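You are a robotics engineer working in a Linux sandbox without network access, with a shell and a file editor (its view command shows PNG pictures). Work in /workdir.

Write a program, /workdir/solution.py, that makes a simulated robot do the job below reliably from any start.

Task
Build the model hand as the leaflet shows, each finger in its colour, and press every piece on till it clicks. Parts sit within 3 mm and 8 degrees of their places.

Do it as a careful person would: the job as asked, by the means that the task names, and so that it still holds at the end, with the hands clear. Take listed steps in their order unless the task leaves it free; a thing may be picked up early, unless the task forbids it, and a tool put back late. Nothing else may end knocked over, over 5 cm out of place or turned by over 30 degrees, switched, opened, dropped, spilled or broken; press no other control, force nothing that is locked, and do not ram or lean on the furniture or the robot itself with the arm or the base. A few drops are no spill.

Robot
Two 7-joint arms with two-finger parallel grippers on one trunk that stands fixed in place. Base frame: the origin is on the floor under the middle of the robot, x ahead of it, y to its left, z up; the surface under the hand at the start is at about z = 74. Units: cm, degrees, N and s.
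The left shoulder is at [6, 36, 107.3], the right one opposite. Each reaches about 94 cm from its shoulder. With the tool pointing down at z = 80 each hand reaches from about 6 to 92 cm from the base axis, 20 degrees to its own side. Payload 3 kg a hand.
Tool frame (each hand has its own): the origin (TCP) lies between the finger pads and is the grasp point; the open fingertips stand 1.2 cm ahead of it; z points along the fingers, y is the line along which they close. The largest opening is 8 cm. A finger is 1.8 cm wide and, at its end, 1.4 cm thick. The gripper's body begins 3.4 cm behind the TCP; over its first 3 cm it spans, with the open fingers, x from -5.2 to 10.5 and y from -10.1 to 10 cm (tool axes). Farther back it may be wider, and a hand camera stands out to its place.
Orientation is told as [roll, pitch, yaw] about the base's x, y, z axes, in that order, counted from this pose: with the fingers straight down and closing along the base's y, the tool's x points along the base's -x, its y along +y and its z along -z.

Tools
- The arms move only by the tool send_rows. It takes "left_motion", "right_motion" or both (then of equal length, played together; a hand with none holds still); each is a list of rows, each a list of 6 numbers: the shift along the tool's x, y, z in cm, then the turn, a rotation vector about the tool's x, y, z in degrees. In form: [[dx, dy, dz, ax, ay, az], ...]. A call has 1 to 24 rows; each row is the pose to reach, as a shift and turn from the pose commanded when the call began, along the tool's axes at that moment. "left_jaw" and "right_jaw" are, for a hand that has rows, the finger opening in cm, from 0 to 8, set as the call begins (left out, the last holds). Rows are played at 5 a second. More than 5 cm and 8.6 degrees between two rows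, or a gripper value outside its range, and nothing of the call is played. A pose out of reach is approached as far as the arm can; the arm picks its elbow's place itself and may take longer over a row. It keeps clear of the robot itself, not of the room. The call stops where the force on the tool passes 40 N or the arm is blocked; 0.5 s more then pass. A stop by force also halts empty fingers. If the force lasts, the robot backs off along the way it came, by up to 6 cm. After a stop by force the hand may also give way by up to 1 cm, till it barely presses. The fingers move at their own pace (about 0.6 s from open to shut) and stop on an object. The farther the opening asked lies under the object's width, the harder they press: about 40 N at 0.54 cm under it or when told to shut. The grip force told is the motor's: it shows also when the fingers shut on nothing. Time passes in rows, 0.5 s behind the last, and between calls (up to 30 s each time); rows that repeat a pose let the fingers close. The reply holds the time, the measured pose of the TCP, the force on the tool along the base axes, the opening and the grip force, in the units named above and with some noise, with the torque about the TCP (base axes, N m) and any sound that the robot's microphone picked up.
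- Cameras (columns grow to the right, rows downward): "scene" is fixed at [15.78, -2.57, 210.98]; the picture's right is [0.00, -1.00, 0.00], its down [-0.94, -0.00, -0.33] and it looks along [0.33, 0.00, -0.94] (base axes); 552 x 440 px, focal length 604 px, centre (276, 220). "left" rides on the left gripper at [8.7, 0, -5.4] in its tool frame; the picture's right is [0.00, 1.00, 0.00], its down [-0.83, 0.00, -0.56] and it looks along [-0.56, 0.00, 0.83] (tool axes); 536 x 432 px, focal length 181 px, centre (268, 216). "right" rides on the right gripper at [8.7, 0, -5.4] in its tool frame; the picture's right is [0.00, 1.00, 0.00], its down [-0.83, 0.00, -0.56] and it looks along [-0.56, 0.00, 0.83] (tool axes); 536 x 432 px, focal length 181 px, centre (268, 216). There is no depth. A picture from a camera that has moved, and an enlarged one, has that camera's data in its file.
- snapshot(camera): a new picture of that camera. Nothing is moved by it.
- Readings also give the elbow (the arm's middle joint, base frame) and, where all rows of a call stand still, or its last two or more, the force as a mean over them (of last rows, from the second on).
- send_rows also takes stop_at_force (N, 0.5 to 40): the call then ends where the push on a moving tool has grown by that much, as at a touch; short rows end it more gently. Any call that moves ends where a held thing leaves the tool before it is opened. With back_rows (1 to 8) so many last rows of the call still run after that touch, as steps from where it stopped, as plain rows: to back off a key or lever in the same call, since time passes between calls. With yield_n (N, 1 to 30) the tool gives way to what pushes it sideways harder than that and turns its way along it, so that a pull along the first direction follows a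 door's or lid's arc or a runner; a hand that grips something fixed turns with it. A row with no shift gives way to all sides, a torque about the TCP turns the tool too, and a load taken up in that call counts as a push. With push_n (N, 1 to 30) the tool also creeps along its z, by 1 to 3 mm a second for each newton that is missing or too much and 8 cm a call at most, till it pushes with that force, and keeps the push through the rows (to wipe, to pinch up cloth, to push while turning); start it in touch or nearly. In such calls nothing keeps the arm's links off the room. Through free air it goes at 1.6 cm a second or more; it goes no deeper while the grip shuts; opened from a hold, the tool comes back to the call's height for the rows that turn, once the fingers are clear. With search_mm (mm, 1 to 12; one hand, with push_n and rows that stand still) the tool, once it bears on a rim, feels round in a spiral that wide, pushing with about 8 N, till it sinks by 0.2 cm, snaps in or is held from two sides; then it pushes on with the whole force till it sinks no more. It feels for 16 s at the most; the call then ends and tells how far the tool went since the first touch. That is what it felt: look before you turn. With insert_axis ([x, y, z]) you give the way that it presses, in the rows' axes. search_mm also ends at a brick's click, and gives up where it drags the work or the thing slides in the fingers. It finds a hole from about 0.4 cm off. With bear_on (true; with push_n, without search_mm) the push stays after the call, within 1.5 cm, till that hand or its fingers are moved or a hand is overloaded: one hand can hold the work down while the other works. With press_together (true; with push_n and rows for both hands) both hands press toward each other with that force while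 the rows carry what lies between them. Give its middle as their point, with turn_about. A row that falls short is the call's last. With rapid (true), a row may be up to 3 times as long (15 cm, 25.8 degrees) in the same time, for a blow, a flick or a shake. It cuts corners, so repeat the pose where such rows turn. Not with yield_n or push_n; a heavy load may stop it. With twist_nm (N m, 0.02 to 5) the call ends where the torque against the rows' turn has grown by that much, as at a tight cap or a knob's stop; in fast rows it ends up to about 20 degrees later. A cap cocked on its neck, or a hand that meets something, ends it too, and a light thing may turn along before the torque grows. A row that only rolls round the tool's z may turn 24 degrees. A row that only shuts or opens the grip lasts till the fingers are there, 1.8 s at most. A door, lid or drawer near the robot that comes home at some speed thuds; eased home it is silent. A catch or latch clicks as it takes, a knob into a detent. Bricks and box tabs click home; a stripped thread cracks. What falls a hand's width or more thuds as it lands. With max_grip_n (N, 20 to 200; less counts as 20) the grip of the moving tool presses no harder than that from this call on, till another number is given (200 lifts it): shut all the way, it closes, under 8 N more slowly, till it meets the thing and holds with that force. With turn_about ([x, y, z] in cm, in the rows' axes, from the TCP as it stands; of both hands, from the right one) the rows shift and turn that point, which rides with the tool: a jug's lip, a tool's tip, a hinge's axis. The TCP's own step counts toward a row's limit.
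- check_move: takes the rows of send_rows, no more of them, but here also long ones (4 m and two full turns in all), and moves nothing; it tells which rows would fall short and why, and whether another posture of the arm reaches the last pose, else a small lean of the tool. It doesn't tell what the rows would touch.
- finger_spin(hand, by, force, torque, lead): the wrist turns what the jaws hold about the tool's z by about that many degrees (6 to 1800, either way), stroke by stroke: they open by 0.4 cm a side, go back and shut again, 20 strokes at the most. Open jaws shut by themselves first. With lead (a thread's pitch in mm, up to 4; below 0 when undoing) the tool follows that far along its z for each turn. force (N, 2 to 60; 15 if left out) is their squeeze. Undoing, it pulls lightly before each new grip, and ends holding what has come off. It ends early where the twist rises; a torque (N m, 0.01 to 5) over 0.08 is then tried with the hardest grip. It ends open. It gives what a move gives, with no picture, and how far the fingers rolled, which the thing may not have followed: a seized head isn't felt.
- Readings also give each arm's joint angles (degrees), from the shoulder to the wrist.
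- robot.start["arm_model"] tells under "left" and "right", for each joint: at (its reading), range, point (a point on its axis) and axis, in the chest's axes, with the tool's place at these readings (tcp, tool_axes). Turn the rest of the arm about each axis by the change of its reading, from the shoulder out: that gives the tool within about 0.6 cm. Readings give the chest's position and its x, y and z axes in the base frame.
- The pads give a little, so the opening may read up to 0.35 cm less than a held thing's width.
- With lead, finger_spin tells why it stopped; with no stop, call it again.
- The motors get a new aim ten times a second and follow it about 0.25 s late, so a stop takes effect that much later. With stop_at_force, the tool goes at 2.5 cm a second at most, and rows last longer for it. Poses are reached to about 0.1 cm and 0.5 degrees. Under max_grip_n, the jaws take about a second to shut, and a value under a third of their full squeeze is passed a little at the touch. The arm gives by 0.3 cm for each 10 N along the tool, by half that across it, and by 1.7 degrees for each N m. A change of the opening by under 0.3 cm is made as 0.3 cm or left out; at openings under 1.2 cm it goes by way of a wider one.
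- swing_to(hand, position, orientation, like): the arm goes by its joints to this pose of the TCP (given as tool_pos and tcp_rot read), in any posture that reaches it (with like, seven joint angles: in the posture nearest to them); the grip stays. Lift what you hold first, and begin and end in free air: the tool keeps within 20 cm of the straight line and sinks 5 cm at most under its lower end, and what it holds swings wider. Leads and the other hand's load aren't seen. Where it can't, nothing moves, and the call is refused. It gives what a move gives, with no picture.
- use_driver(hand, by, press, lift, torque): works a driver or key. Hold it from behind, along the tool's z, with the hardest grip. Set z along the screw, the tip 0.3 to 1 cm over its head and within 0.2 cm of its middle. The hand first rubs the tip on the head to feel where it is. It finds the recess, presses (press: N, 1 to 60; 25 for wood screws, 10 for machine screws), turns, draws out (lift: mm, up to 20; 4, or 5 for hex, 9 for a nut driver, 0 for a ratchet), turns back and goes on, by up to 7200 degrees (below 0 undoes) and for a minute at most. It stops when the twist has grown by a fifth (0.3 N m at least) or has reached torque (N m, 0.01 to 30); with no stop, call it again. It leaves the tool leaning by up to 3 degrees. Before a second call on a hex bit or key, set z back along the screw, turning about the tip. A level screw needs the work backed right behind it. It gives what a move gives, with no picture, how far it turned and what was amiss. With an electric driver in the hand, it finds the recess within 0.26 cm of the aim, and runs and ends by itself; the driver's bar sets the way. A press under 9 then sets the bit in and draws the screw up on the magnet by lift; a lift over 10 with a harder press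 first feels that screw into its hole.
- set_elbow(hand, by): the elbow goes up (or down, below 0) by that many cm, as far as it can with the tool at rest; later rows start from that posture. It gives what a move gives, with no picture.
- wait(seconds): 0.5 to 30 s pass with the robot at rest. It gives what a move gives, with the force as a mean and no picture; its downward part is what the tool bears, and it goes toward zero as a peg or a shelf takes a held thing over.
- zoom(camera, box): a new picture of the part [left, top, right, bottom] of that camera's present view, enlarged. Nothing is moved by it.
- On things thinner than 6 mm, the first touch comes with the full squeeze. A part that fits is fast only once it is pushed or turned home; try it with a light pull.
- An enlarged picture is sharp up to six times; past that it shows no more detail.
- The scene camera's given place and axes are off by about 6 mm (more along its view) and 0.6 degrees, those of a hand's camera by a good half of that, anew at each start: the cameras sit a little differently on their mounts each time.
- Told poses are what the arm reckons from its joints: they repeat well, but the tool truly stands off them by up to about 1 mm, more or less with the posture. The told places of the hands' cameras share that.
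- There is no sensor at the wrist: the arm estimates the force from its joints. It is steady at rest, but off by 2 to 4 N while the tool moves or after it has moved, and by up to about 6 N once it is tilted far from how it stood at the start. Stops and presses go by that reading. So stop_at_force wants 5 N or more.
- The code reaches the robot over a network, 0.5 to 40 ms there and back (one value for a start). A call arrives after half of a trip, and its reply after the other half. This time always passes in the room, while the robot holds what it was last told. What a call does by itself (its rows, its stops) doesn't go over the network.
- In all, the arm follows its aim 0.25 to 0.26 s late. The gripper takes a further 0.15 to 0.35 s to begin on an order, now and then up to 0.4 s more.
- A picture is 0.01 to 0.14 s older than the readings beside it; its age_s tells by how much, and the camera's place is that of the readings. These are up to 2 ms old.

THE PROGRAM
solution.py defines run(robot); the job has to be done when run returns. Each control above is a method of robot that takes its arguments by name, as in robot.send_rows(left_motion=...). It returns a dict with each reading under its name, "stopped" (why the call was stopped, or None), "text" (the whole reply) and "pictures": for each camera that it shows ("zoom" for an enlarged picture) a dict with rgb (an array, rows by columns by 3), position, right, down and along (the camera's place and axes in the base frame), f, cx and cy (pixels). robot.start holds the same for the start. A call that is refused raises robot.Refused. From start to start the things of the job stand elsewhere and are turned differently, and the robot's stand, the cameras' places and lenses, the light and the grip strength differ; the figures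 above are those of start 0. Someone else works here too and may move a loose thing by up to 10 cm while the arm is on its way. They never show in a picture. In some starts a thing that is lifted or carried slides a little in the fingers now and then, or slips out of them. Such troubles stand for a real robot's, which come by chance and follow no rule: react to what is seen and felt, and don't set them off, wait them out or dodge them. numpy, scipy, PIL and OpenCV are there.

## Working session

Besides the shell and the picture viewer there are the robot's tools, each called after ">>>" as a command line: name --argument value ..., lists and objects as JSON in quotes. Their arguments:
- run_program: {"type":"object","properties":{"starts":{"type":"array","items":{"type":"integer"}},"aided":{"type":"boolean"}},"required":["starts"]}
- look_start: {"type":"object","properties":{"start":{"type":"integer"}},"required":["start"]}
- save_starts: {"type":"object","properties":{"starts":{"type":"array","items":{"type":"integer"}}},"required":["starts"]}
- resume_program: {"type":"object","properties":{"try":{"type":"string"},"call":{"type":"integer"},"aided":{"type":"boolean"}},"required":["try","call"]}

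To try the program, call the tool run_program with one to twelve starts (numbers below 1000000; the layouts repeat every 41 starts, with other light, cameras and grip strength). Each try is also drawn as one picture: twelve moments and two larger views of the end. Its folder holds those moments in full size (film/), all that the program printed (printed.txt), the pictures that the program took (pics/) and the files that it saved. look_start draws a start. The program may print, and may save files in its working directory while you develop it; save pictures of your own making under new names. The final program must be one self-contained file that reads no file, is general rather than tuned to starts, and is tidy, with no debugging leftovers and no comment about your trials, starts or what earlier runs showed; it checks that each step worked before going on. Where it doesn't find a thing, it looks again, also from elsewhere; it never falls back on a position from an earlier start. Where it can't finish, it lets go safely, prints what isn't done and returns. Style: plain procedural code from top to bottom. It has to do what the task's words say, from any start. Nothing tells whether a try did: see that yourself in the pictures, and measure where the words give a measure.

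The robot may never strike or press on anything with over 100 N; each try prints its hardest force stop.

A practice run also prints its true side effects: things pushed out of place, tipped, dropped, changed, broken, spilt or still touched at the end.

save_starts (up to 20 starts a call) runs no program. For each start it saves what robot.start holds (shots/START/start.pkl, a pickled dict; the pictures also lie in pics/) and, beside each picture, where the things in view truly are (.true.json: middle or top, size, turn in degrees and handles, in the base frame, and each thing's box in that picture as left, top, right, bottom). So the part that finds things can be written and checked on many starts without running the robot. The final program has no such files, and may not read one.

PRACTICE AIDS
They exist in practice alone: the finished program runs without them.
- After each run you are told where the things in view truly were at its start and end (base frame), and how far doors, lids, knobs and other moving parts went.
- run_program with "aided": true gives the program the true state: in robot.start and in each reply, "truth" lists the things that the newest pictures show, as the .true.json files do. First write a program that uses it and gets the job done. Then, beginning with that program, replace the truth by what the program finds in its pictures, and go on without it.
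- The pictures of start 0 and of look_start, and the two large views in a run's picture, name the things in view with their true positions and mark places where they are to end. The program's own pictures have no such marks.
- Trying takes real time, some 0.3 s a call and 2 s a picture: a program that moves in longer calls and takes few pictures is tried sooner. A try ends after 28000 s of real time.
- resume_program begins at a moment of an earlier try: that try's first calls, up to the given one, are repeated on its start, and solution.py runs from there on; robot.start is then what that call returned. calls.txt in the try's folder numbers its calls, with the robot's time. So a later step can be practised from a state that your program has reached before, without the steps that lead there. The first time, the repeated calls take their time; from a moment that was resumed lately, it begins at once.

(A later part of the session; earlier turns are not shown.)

```bash
cd /workdir; cat dev/p5_move.py dev/p6_look.py
```

```text
# ---------------------------------------------------------------- moving

class Trouble(Exception):
    """A step didn't go as it should."""


def note(job, reply):
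    """Keeps the readings of a reply."""
    for hand in SIDE:
        arm = job[hand]
        attitude = Rotation.from_euler('xyz', reply[hand + '_tcp_rot'], degrees=True).as_rotvec(degrees=True)
        arm['tool'] = shift(*(arm['bias'] + reply[hand + '_tool_pos'])) @ turn(*attitude) @ DOWN
        arm['joints'], arm['gap'] = np.array(reply[hand + '_joint angles']), reply[hand + '_finger_gap']
    return reply


def rows_to(start, poses):
    """These poses as rows from the pose start; the turn keeps growing past half a circle."""
    rows = [np.zeros(6)]
    for step in np.linalg.inv(start) @ poses:
        near = turn_of(step)
        far = near - 360 * unit(near + 1e-9)
        rows.append(np.r_[step[:3, 3], min(near, far, key=lambda way: np.linalg.norm(way - rows[-1][3:]))])
    return np.array(rows[1:]).tolist()


def lean_and_yaw(T):
    """A tool's attitude as a yaw of the upright tool followed by a lean (a level rotation vector)."""
    lean = turn_of(turning((0, 0, -1), T[:3, 2]))
    return lean, heading((turn(*-lean) @ T)[:3, 1]) - 90


def between(a, b, about=0.0):
    """Row by row from a to b: straight, leaning evenly, and rolling the way round that is nearest to about."""
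    (lean_a, yaw_a), (lean_b, yaw_b) = lean_and_yaw(a), lean_and_yaw(b)
    roll = about + wrap(yaw_b - yaw_a - about)
    count = int(max(apart(a, b)[0] / 4, (np.linalg.norm(lean_b - lean_a) + abs(roll)) / 7.5)) + 1
    return [shift(*(a[:3, 3] + s * (b[:3, 3] - a[:3, 3]))) @ turn(*(lean_a + s * (lean_b - lean_a))) @ turn(z=yaw_a + s * roll) @ DOWN
            for s in np.arange(1, count + 1) / count]


def send(job, hand, poses, **options):
    """One call of rows through these poses; notices a load that has gone."""
    arm = job[hand]
    reply = note(job, job['robot'].send_rows(**{hand + '_motion': rows_to(arm['tool'], poses)}, **options))
    log('send', hand, len(poses), options, arm['tool'][:3, 3], 'off', np.array(apart(arm['tool'], poses[-1])), arm['gap'], np.array(arm['joints']).round().astype(int), extra(reply))  # dbg
    if arm['load'] and arm['gap'] < 0.5:
        arm['load'] = None
        raise Trouble('it slipped out of the fingers')
    return reply


def follow(job, hand, poses):
    """Takes the tool through these poses, which are a row apart."""
    for k in range(0, len(poses), 23):
        stretch = poses[k:k + 23]
        reply = send(job, hand, stretch + stretch[-1:])
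        distance, angle = apart(job[hand]['tool'], stretch[-1])
        if reply['stopped'] or distance > 1.5 or angle > 3:
            raise Trouble(f"the {hand} hand didn't get there: {reply['stopped'] or 'out of reach'}")


def move(job, hand, goal):
    follow(job, hand, between(job[hand]['tool'], goal))


def settle(job, hand, goal):
    """Takes out what a move has left between the tool and its goal."""
    for _ in range(2):
        distance, angle = apart(job[hand]['tool'], goal)
        if distance > 0.07 or angle > 0.4:
            move(job, hand, goal)


def feel(job, hand, goal, force):
    """Moves slowly toward the goal till something pushes back; gives how far the tool stayed short."""
    send(job, hand, between(job[hand]['tool'], goal), stop_at_force=force)
    return apart(job[hand]['tool'], goal)[0]


def jaws(job, hand, opening):
    if abs(job[hand]['gap'] - opening) > 0.15:
        send(job, hand, [job[hand]['tool']], **{hand + '_jaw': float(np.clip(opening, 0, 8))})


def rooms_along(job, hand, postures):
    """The room that the arm, the fingers and their load have in each of these postures."""
    arm, other = job[hand], job[OTHER[hand]]
    cloud = np.vstack([obstacles(job, hand), gripper_cloud(other['tool'], other['load'], other['grip']),
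                       *(limbs_at(other, other['joints'])[:, None] + BALL)])
    parts = finger_shape(arm['gap']) + (placed(arm['grip'], SHAPES[arm['load']]) if arm['load'] else [])
    bodies, tools = solids(parts), [forward(arm, joints)[0] for joints in postures]
    return np.array([min(clearance(cloud, T, bodies), lowest(T, parts) - TABLE, arm_room(job, T, limbs_at(arm, joints), cloud))
                     for T, joints in zip(tools, postures)])


def route(job, hand, goal, above, slack):
    """Legs of rows to so far above the goal: up, across as low as there is room, and down.
    None if the arm can't go that way, or would arrive with more than this slack of strain over the least."""
    arm, end, cloud = job[hand], raised(goal, above), obstacles(job, hand)
    start, most = arm['tool'], posture(arm, goal)[0] + slack
    short = wrap(lean_and_yaw(goal)[1] - lean_and_yaw(start)[1])
    for roll in (short, short - np.copysign(360, short)):
        ways = [(0, None)]
        for height in np.arange(min(start[2, 3], end[2, 3]), 125, 2.5):
            a, b = (raised(T, max(0, height - T[2, 3])) for T in (start, end))
            up, across, down = between(start, a), between(a, b, roll), between(b, end)
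            postures = track(arm, arm['joints'], up + across + down + [goal])
            if (len(postures) > len(up + across + down) and strain_of(postures[-1]) < most
                    and all(limb_room(job, limbs_at(arm, joints), cloud) > -0.6 for joints in postures[len(up + across):])):
                room = rooms_along(job, hand, postures[len(up) - 1:len(up + across)]).min()
                ways.append((min(2, round(room, 1)), (up, across, down)))
            if ways[-1][0] == 2:
                break
        room, legs = max(ways, key=lambda way: way[0])
        log('route', hand, 'roll', round(roll), 'room', room, 'z', legs and round(legs[1][0][2, 3]), len(ways), postures and postures[-1].round().astype(int) if room < 2 else 'ok')  # dbg
        if legs:
            legs = [leg for leg, origin in zip(legs, [start, legs[0][-1], legs[1][-1]]) if len(leg) > 1 or max(apart(origin, leg[0])) > 0.01]
            path = [T for leg in legs for T in leg] + [goal]
            marks = path[::-(len(path) // 24 + 1)][::-1]
            text = job['robot'].check_move(**{hand + '_motion': rows_to(start, marks)})['text']
            if 'every row is in reach' in text:
                return legs
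            log('check_move', text)  # dbg
    return None


def way_home(job, hand, T, joints, home):
    """From the tool pose T in this posture to a home posture, by rows as far as is good and then by the joints:
    (room, the poses from T on, the postures at which the joints take over and end)."""
    arm, home = job[hand], np.r_[home, np.clip(joints[6], *EASY[6])]
    best = -np.inf, None, None
    for rise in (6, 14, 22):
        up = between(T, raised(T, rise))
        poses = [T] + up + between(up[-1], forward(arm, home)[0])
        postures = [joints] + track(arm, joints, poses[1:])
        rooms = rooms_along(job, hand, postures)
        rooms[:len(up)] += np.maximum(0, 2 - rooms[0])
        for k in range(len(postures) - 1, -1, -2):
            room = min(1.5, rooms[:k + 1].min())
            if room > best[0]:
                room = min(room, rooms_along(job, hand, np.linspace(postures[k], home, 12)[1:]).min())
                best = max(best, (room, poses[:k + 1], [postures[k], home]), key=lambda way: way[0])
    return best


def swing(job, hand, goal, above):
    """Goes by way of a home posture into the posture that suits the goal. Gives the leg of rows that remains, or None if there is no room."""
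    arm, descent = job[hand], between(goal, raised(goal, above))
    joints = posture(arm, goal)[1]
    arrival = [] if joints is None else track(arm, joints, descent)
    for least, home in itertools.product((1.4, -0.5), HOMES) if len(arrival) == len(descent) else ():
        leaving, coming = way_home(job, hand, arm['tool'], arm['joints'], home), way_home(job, hand, descent[-1], arrival[-1], home)
        log('swing' if min(leaving[0], coming[0]) > least else 'no swing', hand, home, leaving[0], coming[0], len(leaving[1]), len(coming[1]), [q.round().astype(int) for q in leaving[2] + coming[2][::-1]])  # dbg
        if min(leaving[0], coming[0]) > least:
            follow(job, hand, leaving[1])
            for joints in leaving[2][1:] + coming[2][::-1]:
                T = forward(arm, joints)[0]
                attitude = Rotation.from_matrix((T @ DOWN)[:3, :3]).as_euler('xyz', degrees=True)
                note(job, job['robot'].swing_to(hand=hand, position=T[:3, 3].tolist(), orientation=attitude.tolist(), like=joints.tolist()))
            return [coming[1][::-1]]
    return None


def travel(job, hand, goal, above=0.0):
    """Takes the tool clear of everything to so far above the goal; where rows won't do, the arm changes its posture on the way."""
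    for slack in (80 if job[hand]['load'] else 50, np.inf):
        legs = route(job, hand, goal, above, slack)
        if legs is None:
            legs = swing(job, hand, goal, above)
        if legs is not None:
            for leg in legs:
                follow(job, hand, leg)
            return
    raise Trouble(f'no way there for the {hand} hand')


def draw_in(job, hand):
    """Brings a hand that is far out toward its shoulder, as low over the table as there is room."""
    arm = job[hand]
    span = (arm['shoulder'] - arm['tool'][:3, 3]) * (1, 1, 0)
    beyond = np.linalg.norm(span) - 64
    for height in (0, 3, 6) if beyond > 4 else ():
        start = raised(arm['tool'], height)
        up, across = between(arm['tool'], start), between(start, shift(*(beyond * unit(span))) @ start)
        postures = track(arm, arm['joints'], up + across)[len(up):]
        count = np.argmin([strain_of(joints) - 4 * k for k, joints in enumerate(postures)] or [0]) + 1
        if postures and rooms_along(job, hand, postures[:count]).min() > 0.8:
            follow(job, hand, up + across[:count])
            return


def rest(job, hand):
    """Takes a hand out of the way."""
    if apart(job[hand]['tool'], rest_pose(hand))[0] > 2:
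        travel(job, hand, rest_pose(hand))


# ---------------------------------------------------------------- looking

# For one survey after another, the camera's stations: x, distance from the middle, and slant toward the robot.
STATIONS = [((52, 22, 0), (77, 22, 0)), ((51, 29, 14), (72, 29, 0)), ((55, 15, 12), (80, 16, 0))]


def enlarged(job, hand, column, row, half):
    """A picture of the part of this hand's view that lies half a width round a pixel."""
    rows, columns = job[hand]['first']['rgb'].shape[:2]
    half = np.clip(half, 45, columns / 2) * np.array([1, rows / columns])
    centre = np.clip((column, row), half, (columns, rows) - half)
    box = np.rint(np.r_[centre - half, centre + half]).astype(int).tolist()
    return job['robot'].zoom(camera=hand, box=box)['pictures']['zoom']


def look(job, hand, point, half, hiding=()):
    """A view of what lies within half (cm) of a point."""
    arm, lens = job[hand], job[hand]['first']
    x, y, z = apply(np.linalg.inv(arm['tool'] @ arm['camera']['mount']), point)
    picture = enlarged(job, hand, *(lens['f'] * np.array([x, y, half]) / z + (lens['cx'], lens['cy'], 0)))
    return make_view(picture, arm['gap'], arm['camera'], hiding)


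def calibrate(arm, pictures):
    """Finds from plain pictures, the first of them mostly of the table, the camera's mount and the table's colour in it."""
    views = [make_view(picture, 8, {'mount': MOUNT, 'table': np.zeros(2, np.float32)}) for picture in pictures + [arm['first']]]
    mounts = [np.linalg.inv(MOUNT) @ mount for mount in map(true_mount, views) if mount is not None] or [np.eye(4)]
    offset = np.median([np.r_[mount[:3, 3], turn_of(mount)] for mount in mounts], 0)
    log('mount', np.array([np.r_[mount[:3, 3], turn_of(mount)] for mount in mounts]).tolist())  # dbg
    arm['camera'] = {'mount': MOUNT @ shift(*offset[:3]) @ turn(*offset[3:]),
                     'table': np.median(views[0]['chroma'][140:250, 130:400].reshape(-1, 2), 0)}


def built_parts(job):
    """The poses of the stand and of what is on it."""
    return {name: T for name, T in places(job['things']['stand']).items() if name == 'stand' or name in job['built']}


def note_stand(job, stand):
    """Notes where the stand is, with all that is on it."""
    job['site'] = job['things']['stand'] = stand
    job['things'].update(built_parts(job))


def model_looks(job):
    """The parts of the model so far, in the stand's frame, by their colour."""
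    shapes = {'wood': STAND_BASE, 'grey': list(STUMP[:1] if 'palm' in job['built'] else STUMP)}
    for name, T in places(np.eye(4)).items():
        if name in job['built']:
            shapes.setdefault('grey' if name == 'palm' else name[0], []).extend(placed(T, SHAPES[name]))
    return shapes


def floor_map(job, without=None):
    """The heights on which a part can lie; very high where none can."""
    under = {name: T for name, T in job['things'].items() if name not in [*PIECES, *job['built'], without]}
    return np.where(open_table(job['edges'], under['leaflet']), height_map(under), TABLE + 30)


def survey(job):
    """Looks over the whole table with both cameras, each time from other stations, and notes where everything is."""
    stations = STATIONS[job['surveys'] % len(STATIONS)]
    job['surveys'] += 1
    wide, views = {}, []
    for hand, side in SIDE.items():
        arm, plain, tiles = job[hand], [], []
        rest(job, OTHER[hand])
        for x, y, slant in stations:
            travel(job, hand, camera_at((x, side * y, 112), 180, slant))
            jaws(job, hand, 8)
            plain.append(job['robot'].snapshot(camera=hand)['pictures'][hand])
            tiles += [enlarged(job, hand, arm['first']['cx'] + side * inward, arm['first']['cy'] - 24, 107) for inward in (55, -41)]
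        if 'camera' not in arm:
            calibrate(arm, plain)
        wide[hand] = [make_view(picture, 8, arm['camera']) for picture in plain]
        views += wide[hand] + [make_view(picture, 8, arm['camera']) for picture in tiles]
    keep('survey', views)  # dbg
    if job['surveys'] == 1:
        job['edges'] = {'near': 40 - table_edge(wide['right'][0], (40, -22, TABLE), (-1, 0, 0)),
                        'left': 44 + table_edge(wide['left'][0], (52, 44, TABLE), (0, 1, 0)),
                        'right': -44 - table_edge(wide['right'][0], (52, -44, TABLE), (0, -1, 0))}
    find_all(job, views, [wide[hand][1] for hand in SIDE])
    log('surveyed', job['edges'], show(job))  # dbg
    surveyed(job)  # dbg


def find_all(job, views, far_views):
    """Notes the poses of the leaflet, the wooden things and the loose parts, as far as these views show them."""
    before, things = job['things'], {'leaflet': find_leaflet(far_views)}
    table = open_table(job['edges'], things['leaflet'])
    things.update(find_wooden(views, table))
    if 'stand' not in things:
        raise Trouble("the stand doesn't show")
    if not job['built']:
        things['stand'] = right_way_round(things['stand'], views)
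    elif things['stand'][:3, 0] @ before['stand'][:3, 0] < 0:
        things['stand'] = things['stand'] @ turn(z=180)
    job['things'] = things
    note_stand(job, things['stand'])
    if 'palm' not in things:
        palm = find_palm(views, table & ~footprint(placed(things['stand'], STUMP), 0.5), floor_map(job))
        if palm is not None:
            things['palm'] = palm
    things.update(find_pieces(views, [name for name in PIECES if name not in things], floor_map(job), built_parts(job)))
    job['things'] = {**before, **things}


def overlook(job, hand, point):
    """A tool pose over a point from which the camera shows it."""
    span = (point - job[hand]['shoulder']) * (1, 1, 0)
    return tool_pose(point - unit(span) * max(0, np.linalg.norm(span) - 76), heading(span) + 180, -34)


def close_views(job, hand, T, point, half):
    """Two enlarged views of a point, from different places over the tool pose T."""
    arm, views = job[hand], []
    rest(job, OTHER[hand])
    back = np.r_[unit((arm['shoulder'] - T[:3, 3])[:2]), 0]
    for height, aside in ((half + 3, 4), (half, -1)):
        options = [shift(*(pull * back)) @ raised(T, height + more) @ shift(y=aside * way)
                   for more in (0, 4, 10, 18) for pull in (0, 3) for way in (1, -1)]
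        pose = next((pose for pose in options if posture(arm, pose)[0] < posture(arm, T)[0] + 40
                     and rooms_along(job, hand, track(arm, posture(arm, pose)[1], [pose @ shift(y=y) for y in (-2, 0, 2)])).min(initial=9) > 1), None)
        if pose is None:
            raise Trouble('no place to look from')
        travel(job, hand, pose)
        jaws(job, hand, 8)
        views.append(look(job, hand, point, half))
    return views


def inspect(job, name, hand, T):
    """Measures a part and its neighbours from close by, over the tool pose T."""
    things = job['things']
    old = things[name]
    point = middle(name, old)
    views = close_views(job, hand, T, point, 6 if name in PIECES else 11)
    keep('inspect', views, name, dict(things))  # dbg
    for other in ('long board', 'short board', 'rack'):
        if other in things and np.linalg.norm(apply(things[other], CLOUDS[other]) - point, axis=1).min() < 5:
            quality, seen = fit(things[other], looks(other), views, [0.3, 0.3, 0.01, 0.01, 0.01, 1], (0.6, 0.4, 0.2, 0.2))
            log('neighbour', other, quality, apart(things[other], seen))  # dbg
            things[other] = seen
    if name in PIECES:
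        kin = [other for other in PIECES if other[0] == name[0] and other not in job['built']]
        found = find_pieces(views, kin, floor_map(job), built_parts(job), (point, 3))
        quality = float(bool(found))
        if found and name not in found and min(found) in things:
            things[name] = things[min(found)]
        elif name not in found:
            del things[name]
        things.update(found)
    elif name == 'palm':
        quality, seen = fit(old, looks(name), views, [1, 1, 0.5, 6, 6, 6], (1.0, 0.7, 0.5, 0.3, 0.2, 0.1, 0.1))
        things[name] = grounded(name, seen, floor_map(job, name), views)
    else:
        quality, things[name] = fit(old, model_looks(job), views, ON_TABLE, (1.0, 0.7, 0.5, 0.3, 0.2, 0.1, 0.1))
    log('inspected', name, quality, name in things and np.array(apart(old, things[name])), show(job, name))  # dbg
    if quality < 0.35 and name == 'palm':
        del things[name]
    if quality < 0.35 or name not in things:
        raise Trouble('it is not where it was seen')


def measure_grip(job, hand, view, spread):
    """Corrects the pose of the held part in the fingers from a view of it."""
    arm = job[hand]
    shapes = looks(arm['load'])
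    colour_scores(view, *shapes)
    local = dict(view, eye=apply(np.linalg.inv(arm['tool']), view['eye']), axes=view['axes'] @ arm['tool'][:3, :3])
    found = [fit(arm['grip'], shapes, [local], spread)]
    if found[0][0] < 0.6:
        found += [fit(shift(x, 0, z) @ turn(y=angle) @ arm['grip'], shapes, [local], 2 * np.array(spread), (1.0, 0.8, 0.5, 0.3, 0.2, 0.1, 0.1))
                  for x, z in ((0, 0), (0.6, 0), (-0.6, 0), (0, 0.6), (0, -0.6)) for angle in (0, -20, 20)]
    quality, grip = max([found[0]] + [(quality - 0.1, grip) for quality, grip in found[1:]], key=lambda f: f[0])
    keep('grip', [local], arm['load'], arm['grip'], grip)  # dbg
    log('grip', arm['load'], quality, len(found), (grip - arm['grip'])[:3, 3], turn_of(grip @ np.linalg.inv(arm['grip'])), show({'things': {arm['load']: arm['tool'] @ grip}}))  # dbg
    if quality < 0.3:
        raise Trouble("it doesn't show in the fingers as it should")
    arm['grip'] = grip
```

```bash
cd /workdir; cat dev/p7_job.py; cat dev/debug.py dev/build.py
```

```text
# ---------------------------------------------------------------- handling parts

def pick(job, name, plan):
    """Grips a part as planned and lifts it a little."""
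    hand, T = plan['hand'], plan['tool']
    arm = job[hand]
    rest(job, OTHER[hand])
    jaws(job, hand, plan['opening'])
    above = 2.5 if name in PIECES else 4.5
    travel(job, hand, T, above)
    settle(job, hand, raised(T, above))
    short = feel(job, hand, T, 12)
    if short < 0.35:
        jaws(job, hand, 0)
    log('picked', name, short, arm['gap'], plan['width'])  # dbg
    if short >= 0.35 or not 0.55 * plan['width'] < arm['gap'] < plan['width'] + 0.4:
        jaws(job, hand, plan['opening'])
        move(job, hand, raised(arm['tool'], 5))
        raise Trouble('the fingers met something on the way down' if short >= 0.35 else 'the fingers shut without it')
    grip = np.linalg.inv(T) @ job['things'].pop(name)
    if name in PIECES:
        centre, squared = middle(name, grip), grip[:3, 2] * ((1, 0, 1) if abs(grip[1, 2]) < 0.7 else (0, 1, 0))
        grip = shift(centre[0], 0, centre[2]) @ turning(grip[:3, 2], squared) @ shift(*-centre) @ grip
    elif name == 'palm' and abs(grip[1, 1]) > 0.7:
        grip = turning(grip[:3, 1], (0, np.sign(grip[1, 1]), 0)) @ grip
        grip[1, 3] = 0
    miss = (np.linalg.inv(arm['tool']) @ T)[:3, 3]
    arm['load'], arm['grip'] = name, shift(miss[0], 0, miss[2]) @ grip
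    move(job, hand, raised(arm['tool'], 3))
    draw_in(job, hand)


def drag_palm(job, hand):
    """Slides the lying palm to a better place, with the shut fingertips pressed on its face."""
    arm, path = job[hand], plan_drag(job, hand)
    log('drag', path and (path[0][:3, 3], path[-1][:3, 3], describe(path[0]), len(path)))  # dbg
    if path is None:
        raise Trouble('it is out of reach')
    jaws(job, hand, 0)
    travel(job, hand, path[0], 2)
    feel(job, hand, raised(path[0], -0.6), 7)
    start = arm['tool']
    slide = [shift(*(T - path[0])[:3, 3]) @ start for T in path]
    send(job, hand, slide + slide[-1:], push_n=10, insert_axis=(-start[2, :3]).tolist())
    job['things']['palm'] = shift(*(arm['tool'] - start)[:2, 3]) @ job['things']['palm']
    move(job, hand, raised(arm['tool'], 4))


def fetch(job, name):
    """Looks at a part from close by and picks it up; gives the hand that holds it."""
    looked = None
    for _ in range(8):
        point = middle(name, job['things'][name])
        cost, plan = plan_grip(job, name, SIDE)
        log('plan', name, cost, plan and (plan['hand'], describe(plan['tool']), plan['opening']))  # dbg
        job['trying'] = [plan] if plan else []
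        hand = plan['hand'] if plan else 'left' if point[1] > 0 else 'right'
        if not (looked and np.linalg.norm(looked[1] - point) < 3 and (looked[0] == hand or plan is None)):
            looked = hand, point
            inspect(job, name, hand, plan['tool'] if plan else overlook(job, hand, point))
        elif name == 'palm' and cost > 500 and job['things'][name][2, 2] < 0.7:
            drag_palm(job, hand)
            looked = None
        elif plan is None:
            raise Trouble('there is no way to grip it')
        else:
            pick(job, name, plan)
            job['trying'] = []
            return hand
    raise Trouble('it is not where it was seen')


def let_go(job, hand, pose):
    """Opens the fingers, leaving the load at this pose, and lifts them clear."""
    arm = job[hand]
    job['things'][arm['load']], arm['load'] = pose, None
    jaws(job, hand, arm['gap'] + 1.3)
    move(job, hand, raised(arm['tool'], 5))


def put_down(job, hand, T):
    """Sets the load on the table with the tool at the pose T, or higher if the load has slid down."""
    arm = job[hand]
    travel(job, hand, T, 2.5)
    settle(job, hand, raised(T, 2.5))
    for force in (8, 14):
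        feel(job, hand, raised(T, -0.05 if arm['load'] in PIECES else -0.5), force)
        short = arm['tool'][2, 3] - T[2, 3]
        if short < 0.4:
            break
    if short > 2:
        move(job, hand, raised(T, 5))
        raise Trouble('something is in the way where it should be put down')
    let_go(job, hand, raised(arm['tool'], -short) @ arm['grip'])


def set_aside(job, hand):
    """Lays what this hand holds on a free spot."""
    if job[hand]['load']:
        rest(job, OTHER[hand])
        cost, T = plan_aside(job, hand)
        log('aside', job[hand]['load'], cost, T is not None and (T[:3, 3], describe(T)))  # dbg
        if T is None:
            raise Trouble('there is no free spot to lay it on')
        put_down(job, hand, T)


def hand_over(job, giver):
    """Passes the palm from the hand that holds its thumb to the other, which takes it by its faces; gives that hand."""
    taker, arm = OTHER[giver], job[giver]
    plans = plan_handover(job, giver)
    log('handover', len(plans), plans and (plans[0][0][:3, 3], lean_and_yaw(plans[0][0]), lean_and_yaw(plans[0][1])))  # dbg
    if not plans:
        raise Trouble('there is no way to pass it to the other hand')
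    give, take = plans[0]
    travel(job, giver, give)
    settle(job, giver, give)
    jaws(job, taker, 6)
    travel(job, taker, take @ shift(z=-7))
    settle(job, taker, take @ shift(z=-7))
    if feel(job, taker, take, 12) < 0.6:
        jaws(job, taker, 0)
    log('taken', job[taker]['gap'])  # dbg
    if not 2.0 < job[taker]['gap'] < 2.8:
        jaws(job, taker, 6)
        move(job, taker, take @ shift(z=-8))
        raise Trouble("the other hand didn't get hold of it")
    job[taker].update(load='palm', grip=np.linalg.inv(take) @ give @ arm['grip'])
    arm['load'] = None
    jaws(job, giver, 3.6)
    move(job, giver, arm['tool'] @ shift(z=-8))
    rest(job, giver)
    return taker


def sight_peg(job, name, view, across, radius):
    """Corrects the stand's place along a level direction across this view, by the model's outline round the place of a part.
    Gives the view set level with the model, or None if the model doesn't show there."""
    seat = places(np.eye(4))[name][:3, 3]
    parts = [(np.linalg.norm(part - seat, axis=1).min(), part) for parts in model_looks(job).values() for part in parts]
    spread = np.r_[0.5 * abs(across[:2]) + 0.01, 0.3, 0.01, 0.01, 0.01]
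    around, close = ({'any': [part for distance, part in parts if distance < limit]} for limit in (radius, 1.3))
    quality, rough = max((fit(shift(*(off * across)) @ job['site'], around, [view], spread) for off in (0, -0.6, 0.6)), key=lambda found: found[0])
    seen = fit(rough, close, [view], spread / 4, (0.15, 0.1, 0.1))[1]
    error = (seen - job['site'])[:3, 3]
    keep('stand', [view], job['site'], seen, around)  # dbg
    log('sight', quality, error, (seen - rough)[:3, 3], show(with_things(job, {'stand': seen}), 'stand'))  # dbg
    if quality < 0.22 or np.linalg.norm(error) > 1.2:
        return None
    note_stand(job, shift(*(across * (across @ error))) @ job['site'])
    return dict(view, eye=view['eye'] + (job['site'] - seen)[:3, 3])


def line_up(job, hand, T):
    """Holds the part over its place and measures it against the model: across the fingers with
    this hand's camera, along them with the other's. Gives the tool pose that seats it, or None."""
    arm, other = job[hand], OTHER[hand]
    name = arm['load']
    height, half = (2.2, 7) if name in PIECES else (4.0, 13)
    point = apply(places(job['site'])[name], (0, 0, 2.3))
    travel(job, hand, T, height + 3)
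    sight_peg(job, name, look(job, hand, point - (0, 0, 3), half, placed(arm['tool'] @ arm['grip'], SHAPES[name])), T[:3, 1], half)
    station = plan_watch(job, other, name, T)[1]
    eye = apply(station, MOUNT[:3, 3])
    jaws(job, other, 8)
    travel(job, other, station)
    for _ in range(3):
        move(job, hand, raised(T, height))
        near_finger = min(placed(arm['tool'], finger_shape(arm['gap'] - 0.2, 0.1)), key=lambda part: np.linalg.norm(part.mean(0) - eye))
        view = sight_peg(job, name, look(job, other, point, half, [near_finger]), unit(np.cross(point - eye, (0, 0, 1))), 0.75 * half)
        if view is None:
            raise Trouble('the stand has moved')
        before = arm['grip']
        measure_grip(job, hand, view, [0.4, 0.02, 0.4, 0.3, 5, 0.3])
        T = plan_seat(job, hand, name, arm['grip'], T)[1]
        if T is None or (apart(before, arm['grip'])[0] < 0.6 and apart(before, arm['grip'])[1] < 6):
            break
        travel(job, hand, T, height + 3)
    return T


def push_home(job, hand, T):
    """Lowers the held part over its peg, a little to one side after another while it bears on the peg's top, and pushes. True if it clicks."""
    arm = job[hand]
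    clear = 1.15 if arm['load'] in PIECES else 1.75
    for along, across in ((0, 0), (0, 1), (0, -1), (1, 0), (-1, 0), (0, 2), (0, -2), (1, 1.3), (-1, -1.3), (1, -1.3), (-1, 1.3)):
        seat = shift(*(0.17 * (along * np.cross(T[:3, 1], (0, 0, 1)) + across * T[:3, 1]))) @ T
        follow(job, hand, between(arm['tool'], raised(arm['tool'], max(0, T[2, 3] + clear - arm['tool'][2, 3]))) + [raised(seat, clear)] * 2)
        heard = send(job, hand, [raised(seat, height) for height in np.arange(clear - 0.2, -0.7, -0.2)], stop_at_force=12)['text']
        log('lowered', along, across, (arm['tool'] - T)[:3, 3])  # dbg
        height = arm['tool'][2, 3] - T[2, 3]
        if 'snap' in heard or height < 0.58:
            break
    for force in (22, 30):
        if 'snap' not in heard and -0.35 < height < 0.58:
            heard = send(job, hand, [arm['tool']] * 8, push_n=force, insert_axis=(-T[2, :3]).tolist())['text']
    log('pressed', arm['load'], describe(T), (arm['tool'] - T)[:3, 3], 'snap' in heard)  # dbg
    return 'snap' in heard


def press_on(job, hand):
    """Presses the held part into its place till it clicks; False if it can't be done with this grip."""
    arm = job[hand]
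    name, T = arm['load'], None
    for _ in range(2):
        T = plan_seat(job, hand, name, arm['grip'], T)[1]
        if T is not None:
            T = line_up(job, hand, T)
        if T is None:
            return False
        if push_home(job, hand, T):
            job['built'].append(name)
            let_go(job, hand, places(job['site'])[name])
            return True
        move(job, hand, raised(arm['tool'], 3))
    raise Trouble("it doesn't click home")


# ---------------------------------------------------------------- the job

def clear_site(job):
    """Lays aside the pieces that the finished model would cover or keep the hands from."""
    for name in PIECES:
        if name in job['things']:
            future = with_things(job, {'model': job['site']})
            covered = clearance(apply(job['things'][name], CLOUDS[name]), job['site'], solids(STAND_BASE)) < 1
            if (covered or plan_grip(future, name, SIDE)[0] > 400) and plan_grip(job, name, SIDE)[0] < (np.inf if covered else 400):
                set_aside(job, fetch(job, name))


def place_stand(job):
    """Turns the stand's thick peg toward the robot, on a site that both hands reach from all sides."""
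    plan = plan_grip(job, 'stand', SIDE)[1]
    if plan is None:
        raise Trouble('there is no way to grip it')
    cost, site = plan_site(job, plan['hand'], np.linalg.inv(plan['tool']) @ job['things']['stand'])
    log('site', cost, site is not None and site[:2, 3])  # dbg
    if site is None:
        raise Trouble('there is no free site for it')
    job['site'] = site
    clear_site(job)
    hand = fetch(job, 'stand')
    put_down(job, hand, site @ np.linalg.inv(job[hand]['grip']))
    note_stand(job, job['things']['stand'])
    clear_site(job)


def add_part(job, name):
    """Fetches a part and presses it on; if the first grip won't do for that, it is laid down and taken anew."""
    for _ in range(4):
        hand = fetch(job, name)
        if name == 'palm' and abs(job[hand]['grip'][1, 1]) < 0.7:
            hand = hand_over(job, hand)
        if press_on(job, hand):
            return
        set_aside(job, hand)
    raise Trouble("no grip on it will do")


def label(name):
    return name if isinstance(name, str) else ' '.join(name)


def do_step(job, name):
    """One step of the leaflet. After any trouble the hands are emptied and the table is looked over again."""
    for attempt in range(7):
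        try:
            if attempt or name not in job['things']:
                for hand in SIDE:
                    set_aside(job, hand)
                survey(job)
            if name not in job['things']:
                raise Trouble("it doesn't show on the table")
            if name == 'stand':
                place_stand(job)
            elif name not in job['built']:
                add_part(job, name)
            return True
        except (Trouble, job['robot'].Refused) as trouble:
            print(f'{label(name)}: {trouble}')
            job['failed'] += job.pop('trying', [])
            log('TROUBLE', name, trouble)  # dbg
            stop_here(job)  # dbg
    return False


def run(robot):
    robot = recorder(robot)  # dbg
    job = {'robot': robot, 'things': {}, 'built': [], 'failed': [], 'surveys': 0, 'edges': {'left': 52}}
    for hand, side in SIDE.items():
        first = robot.start['pictures'][hand]
        job[hand] = {'side': side, 'shoulder': np.add(robot.start['chest position'], (6, 36 * side, 0)), 'first': first,
                     'bias': tool_of(first)[:3, 3] - robot.start[hand + '_tool_pos'], 'load': None, 'grip': None}
    note(job, robot.start)
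    job = resumed(job)  # dbg
    steps = ['stand', 'palm', *PIECES]
    steps = steps_left(job, steps)  # dbg
    while steps and do_step(job, steps[0]):
        steps.pop(0)
        checkpoint(job, steps)  # dbg
    for action, hand in itertools.product((set_aside, rest), SIDE):
        try:
            action(job, hand)
        except (Trouble, robot.Refused) as trouble:
            print(f'{hand} hand: {trouble}')
    print('Not done: ' + ', '.join(map(label, steps)) if steps else 'The model hand is built.')
import os, pickle, time, traceback
np.set_printoptions(precision=2, suppress=True, linewidth=250)
DBG = {'calls': 0, 'time': 0.0, 'kept': 0, 'truth': {}, 'troubles': 0, 't0': time.time()}
exec(OPTIONS)

def fmt(a):
    if isinstance(a, (float, np.floating)): return '%.2f' % a
    if isinstance(a, (list, tuple)): return '(' + ' '.join(map(fmt, a)) + ')'
    if isinstance(a, dict): return '{' + ' '.join(f'{k}:{fmt(v)}' for k, v in a.items()) + '}'
    return str(a).replace('\n', ' ')

def log(*a):
    with open('log.txt', 'a') as f: f.write('%d t%.0f r%.0f ' % (DBG['calls'], DBG['time'], time.time() - DBG['t0']) + ' '.join(map(fmt, a)) + '\n')

def extra(r): return [l for l in r['text'].split('\n') if not l.startswith(('left', 'right', 'time', 'chest'))]

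def describe(T):
    yaw = heading(T[:3, 1]) - 90; f = apply(turn(z=yaw), (1, 0, 0))
    return int(round(wrap(yaw))), int(round(np.degrees(np.arctan2(T[:3, 2] @ f, -T[2, 2]))))

def tname(n):
    w = n.split(); return {'wrist': 'stand', 'printed': 'palm'}.get(w[0]) or (w[0], 'knuckle' if w[1] == 'knuckle' else 'tip' if w[2] == 'tip' else 'middle')

def show(job, only=None):
    out = []
    for n, T in job['things'].items():
        if only and n != only: continue
        c = apply(T, (0, 0, (PIECES[n][1] + (PEG if PIECES[n][2] else 0)) / 2) if n in PIECES else (-1.7, 0, 4.75) if n == 'palm' else (0, 0, 3.8))
        t = DBG['truth'].get(n)
        out.append((n if isinstance(n, str) else n[0][0] + n[1][0], c, round(heading(T[:3, 2]) + 90 if n in PIECES else heading(T[:3, 0])), round(np.degrees(np.arccos(min(1, T[2, 2]))))) + (('err', c - t['centre'], t['yaw'], t['tilt']) if t else ()))
    return out

def keep(kind, views, *rest):
    DBG['kept'] += 1
    small = [{k: v[k] for k in ('tool', 'eye', 'axes', 'f', 'centre')} | {'rgb': cv2.imencode('.png', v['rgb'])[1], 'open': cv2.imencode('.png', v['open'].astype(np.uint8))[1],
             'table': (np.log(cv2.GaussianBlur(v['rgb'].astype(np.float32), (0, 0), 0.8)[9, 9] + 6) @ np.array([[1, 0], [-1, -1], [0, 1]]) - v['chroma'][9, 9]).astype(np.float32)} for v in views]
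    pickle.dump((small, rest, dict(DBG['truth'])), open('k%03d_%s.pkl' % (DBG['calls'], kind), 'wb'))

class recorder:
    def __init__(self, robot):
        self.robot, self.start, self.Refused = robot, robot.start, robot.Refused
        if RESUME:
            import base64, zlib
            old = pickle.loads(zlib.decompress(base64.b64decode(RESUME)))[0]
            self.start = dict(robot.start, pictures={h: old[h]['first'] for h in SIDE})
    def __getattr__(self, name):
        def go(**kw):
            try: r = getattr(self.robot, name)(**kw)
            except self.Refused as e: DBG['calls'] += 1; log('REFUSED', name, e); raise
            DBG['calls'] += 1; DBG['time'] = r.get('time', DBG['time'])
            for t in r.get('truth', []):
                try: DBG['truth'][tname(t['name'])] = t
                except Exception: pass
            return r
        return go

def checkpoint(job, steps):
    log('STEP', len(steps)); DBG['left'] = list(steps)
    pickle.dump(({k: v for k, v in job.items() if k != 'robot'}, list(steps), DBG['calls']), open('c%02d.pkl' % (16 - len(steps)), 'wb'))
    if 16 - len(steps) >= LAST: steps.clear()

def resumed(job):
    if not RESUME: return job
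    import base64, zlib
    old, DBG['steps'], DBG['calls'] = pickle.loads(zlib.decompress(base64.b64decode(RESUME)))
    old['robot'] = job['robot']; note(old, job['robot'].start); return old

def steps_left(job, steps):
    DBG['left'] = list(DBG.get('steps', steps)); return DBG.get('steps', steps)

def stop_here(job):
    DBG['troubles'] += 1; log(' < '.join(f'{f.name}:{f.lineno}' for f in traceback.extract_tb(__import__('sys').exc_info()[2])[::-1]))
    pickle.dump(({k: v for k, v in job.items() if k != 'robot'}, list(DBG.get('left', ['stand', 'palm', *PIECES])), DBG['calls']), open('t%03d.pkl' % DBG['calls'], 'wb'))
    if DBG['troubles'] >= PATIENCE: raise SystemExit('stopped at trouble')

def surveyed(job):
    if job['surveys'] == 1:
        pickle.dump(({k: v for k, v in job.items() if k != 'robot'}, ['stand', 'palm', *PIECES], DBG['calls'], dict(DBG['truth'])), open('first.pkl', 'wb'))
        if LAST == 0: raise SystemExit('surveyed')
"""build.py final | build.py [LAST=n] [PATIENCE=n] [resume=path/to/cNN.pkl]"""
import glob,sys,re,pickle,zlib,base64
src=''.join(open(f).read() for f in sorted(glob.glob('/workdir/dev/p[0-9]_*.py')))
if sys.argv[1:]==['final']:
    src=''.join(l for l in src.splitlines(True) if not l.rstrip().endswith('# dbg'))
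else:
    opt={'LAST':'16','PATIENCE':'99','RESUME':'None'}
    for a in sys.argv[1:]:
        k,v=a.split('=')
        if k=='resume':
            c=pickle.load(open(v,'rb'))
            for h in ('left','right'): c[0][h]['first']['rgb']=c[0][h]['first']['rgb']*0
            opt['RESUME']=repr(base64.b64encode(zlib.compress(pickle.dumps(c))).decode()); print('resume at call',c[2])
        else: opt[k]=v
    dbg=open('/workdir/dev/debug.py').read().replace('exec(OPTIONS)','\n'.join(f'{k} = {v}' for k,v in opt.items()))
    src=src+'\n\n'+dbg
open('/workdir/solution.py','w').write(src); compile(src,'s','exec'); print(len(src.splitlines()),'lines')
```

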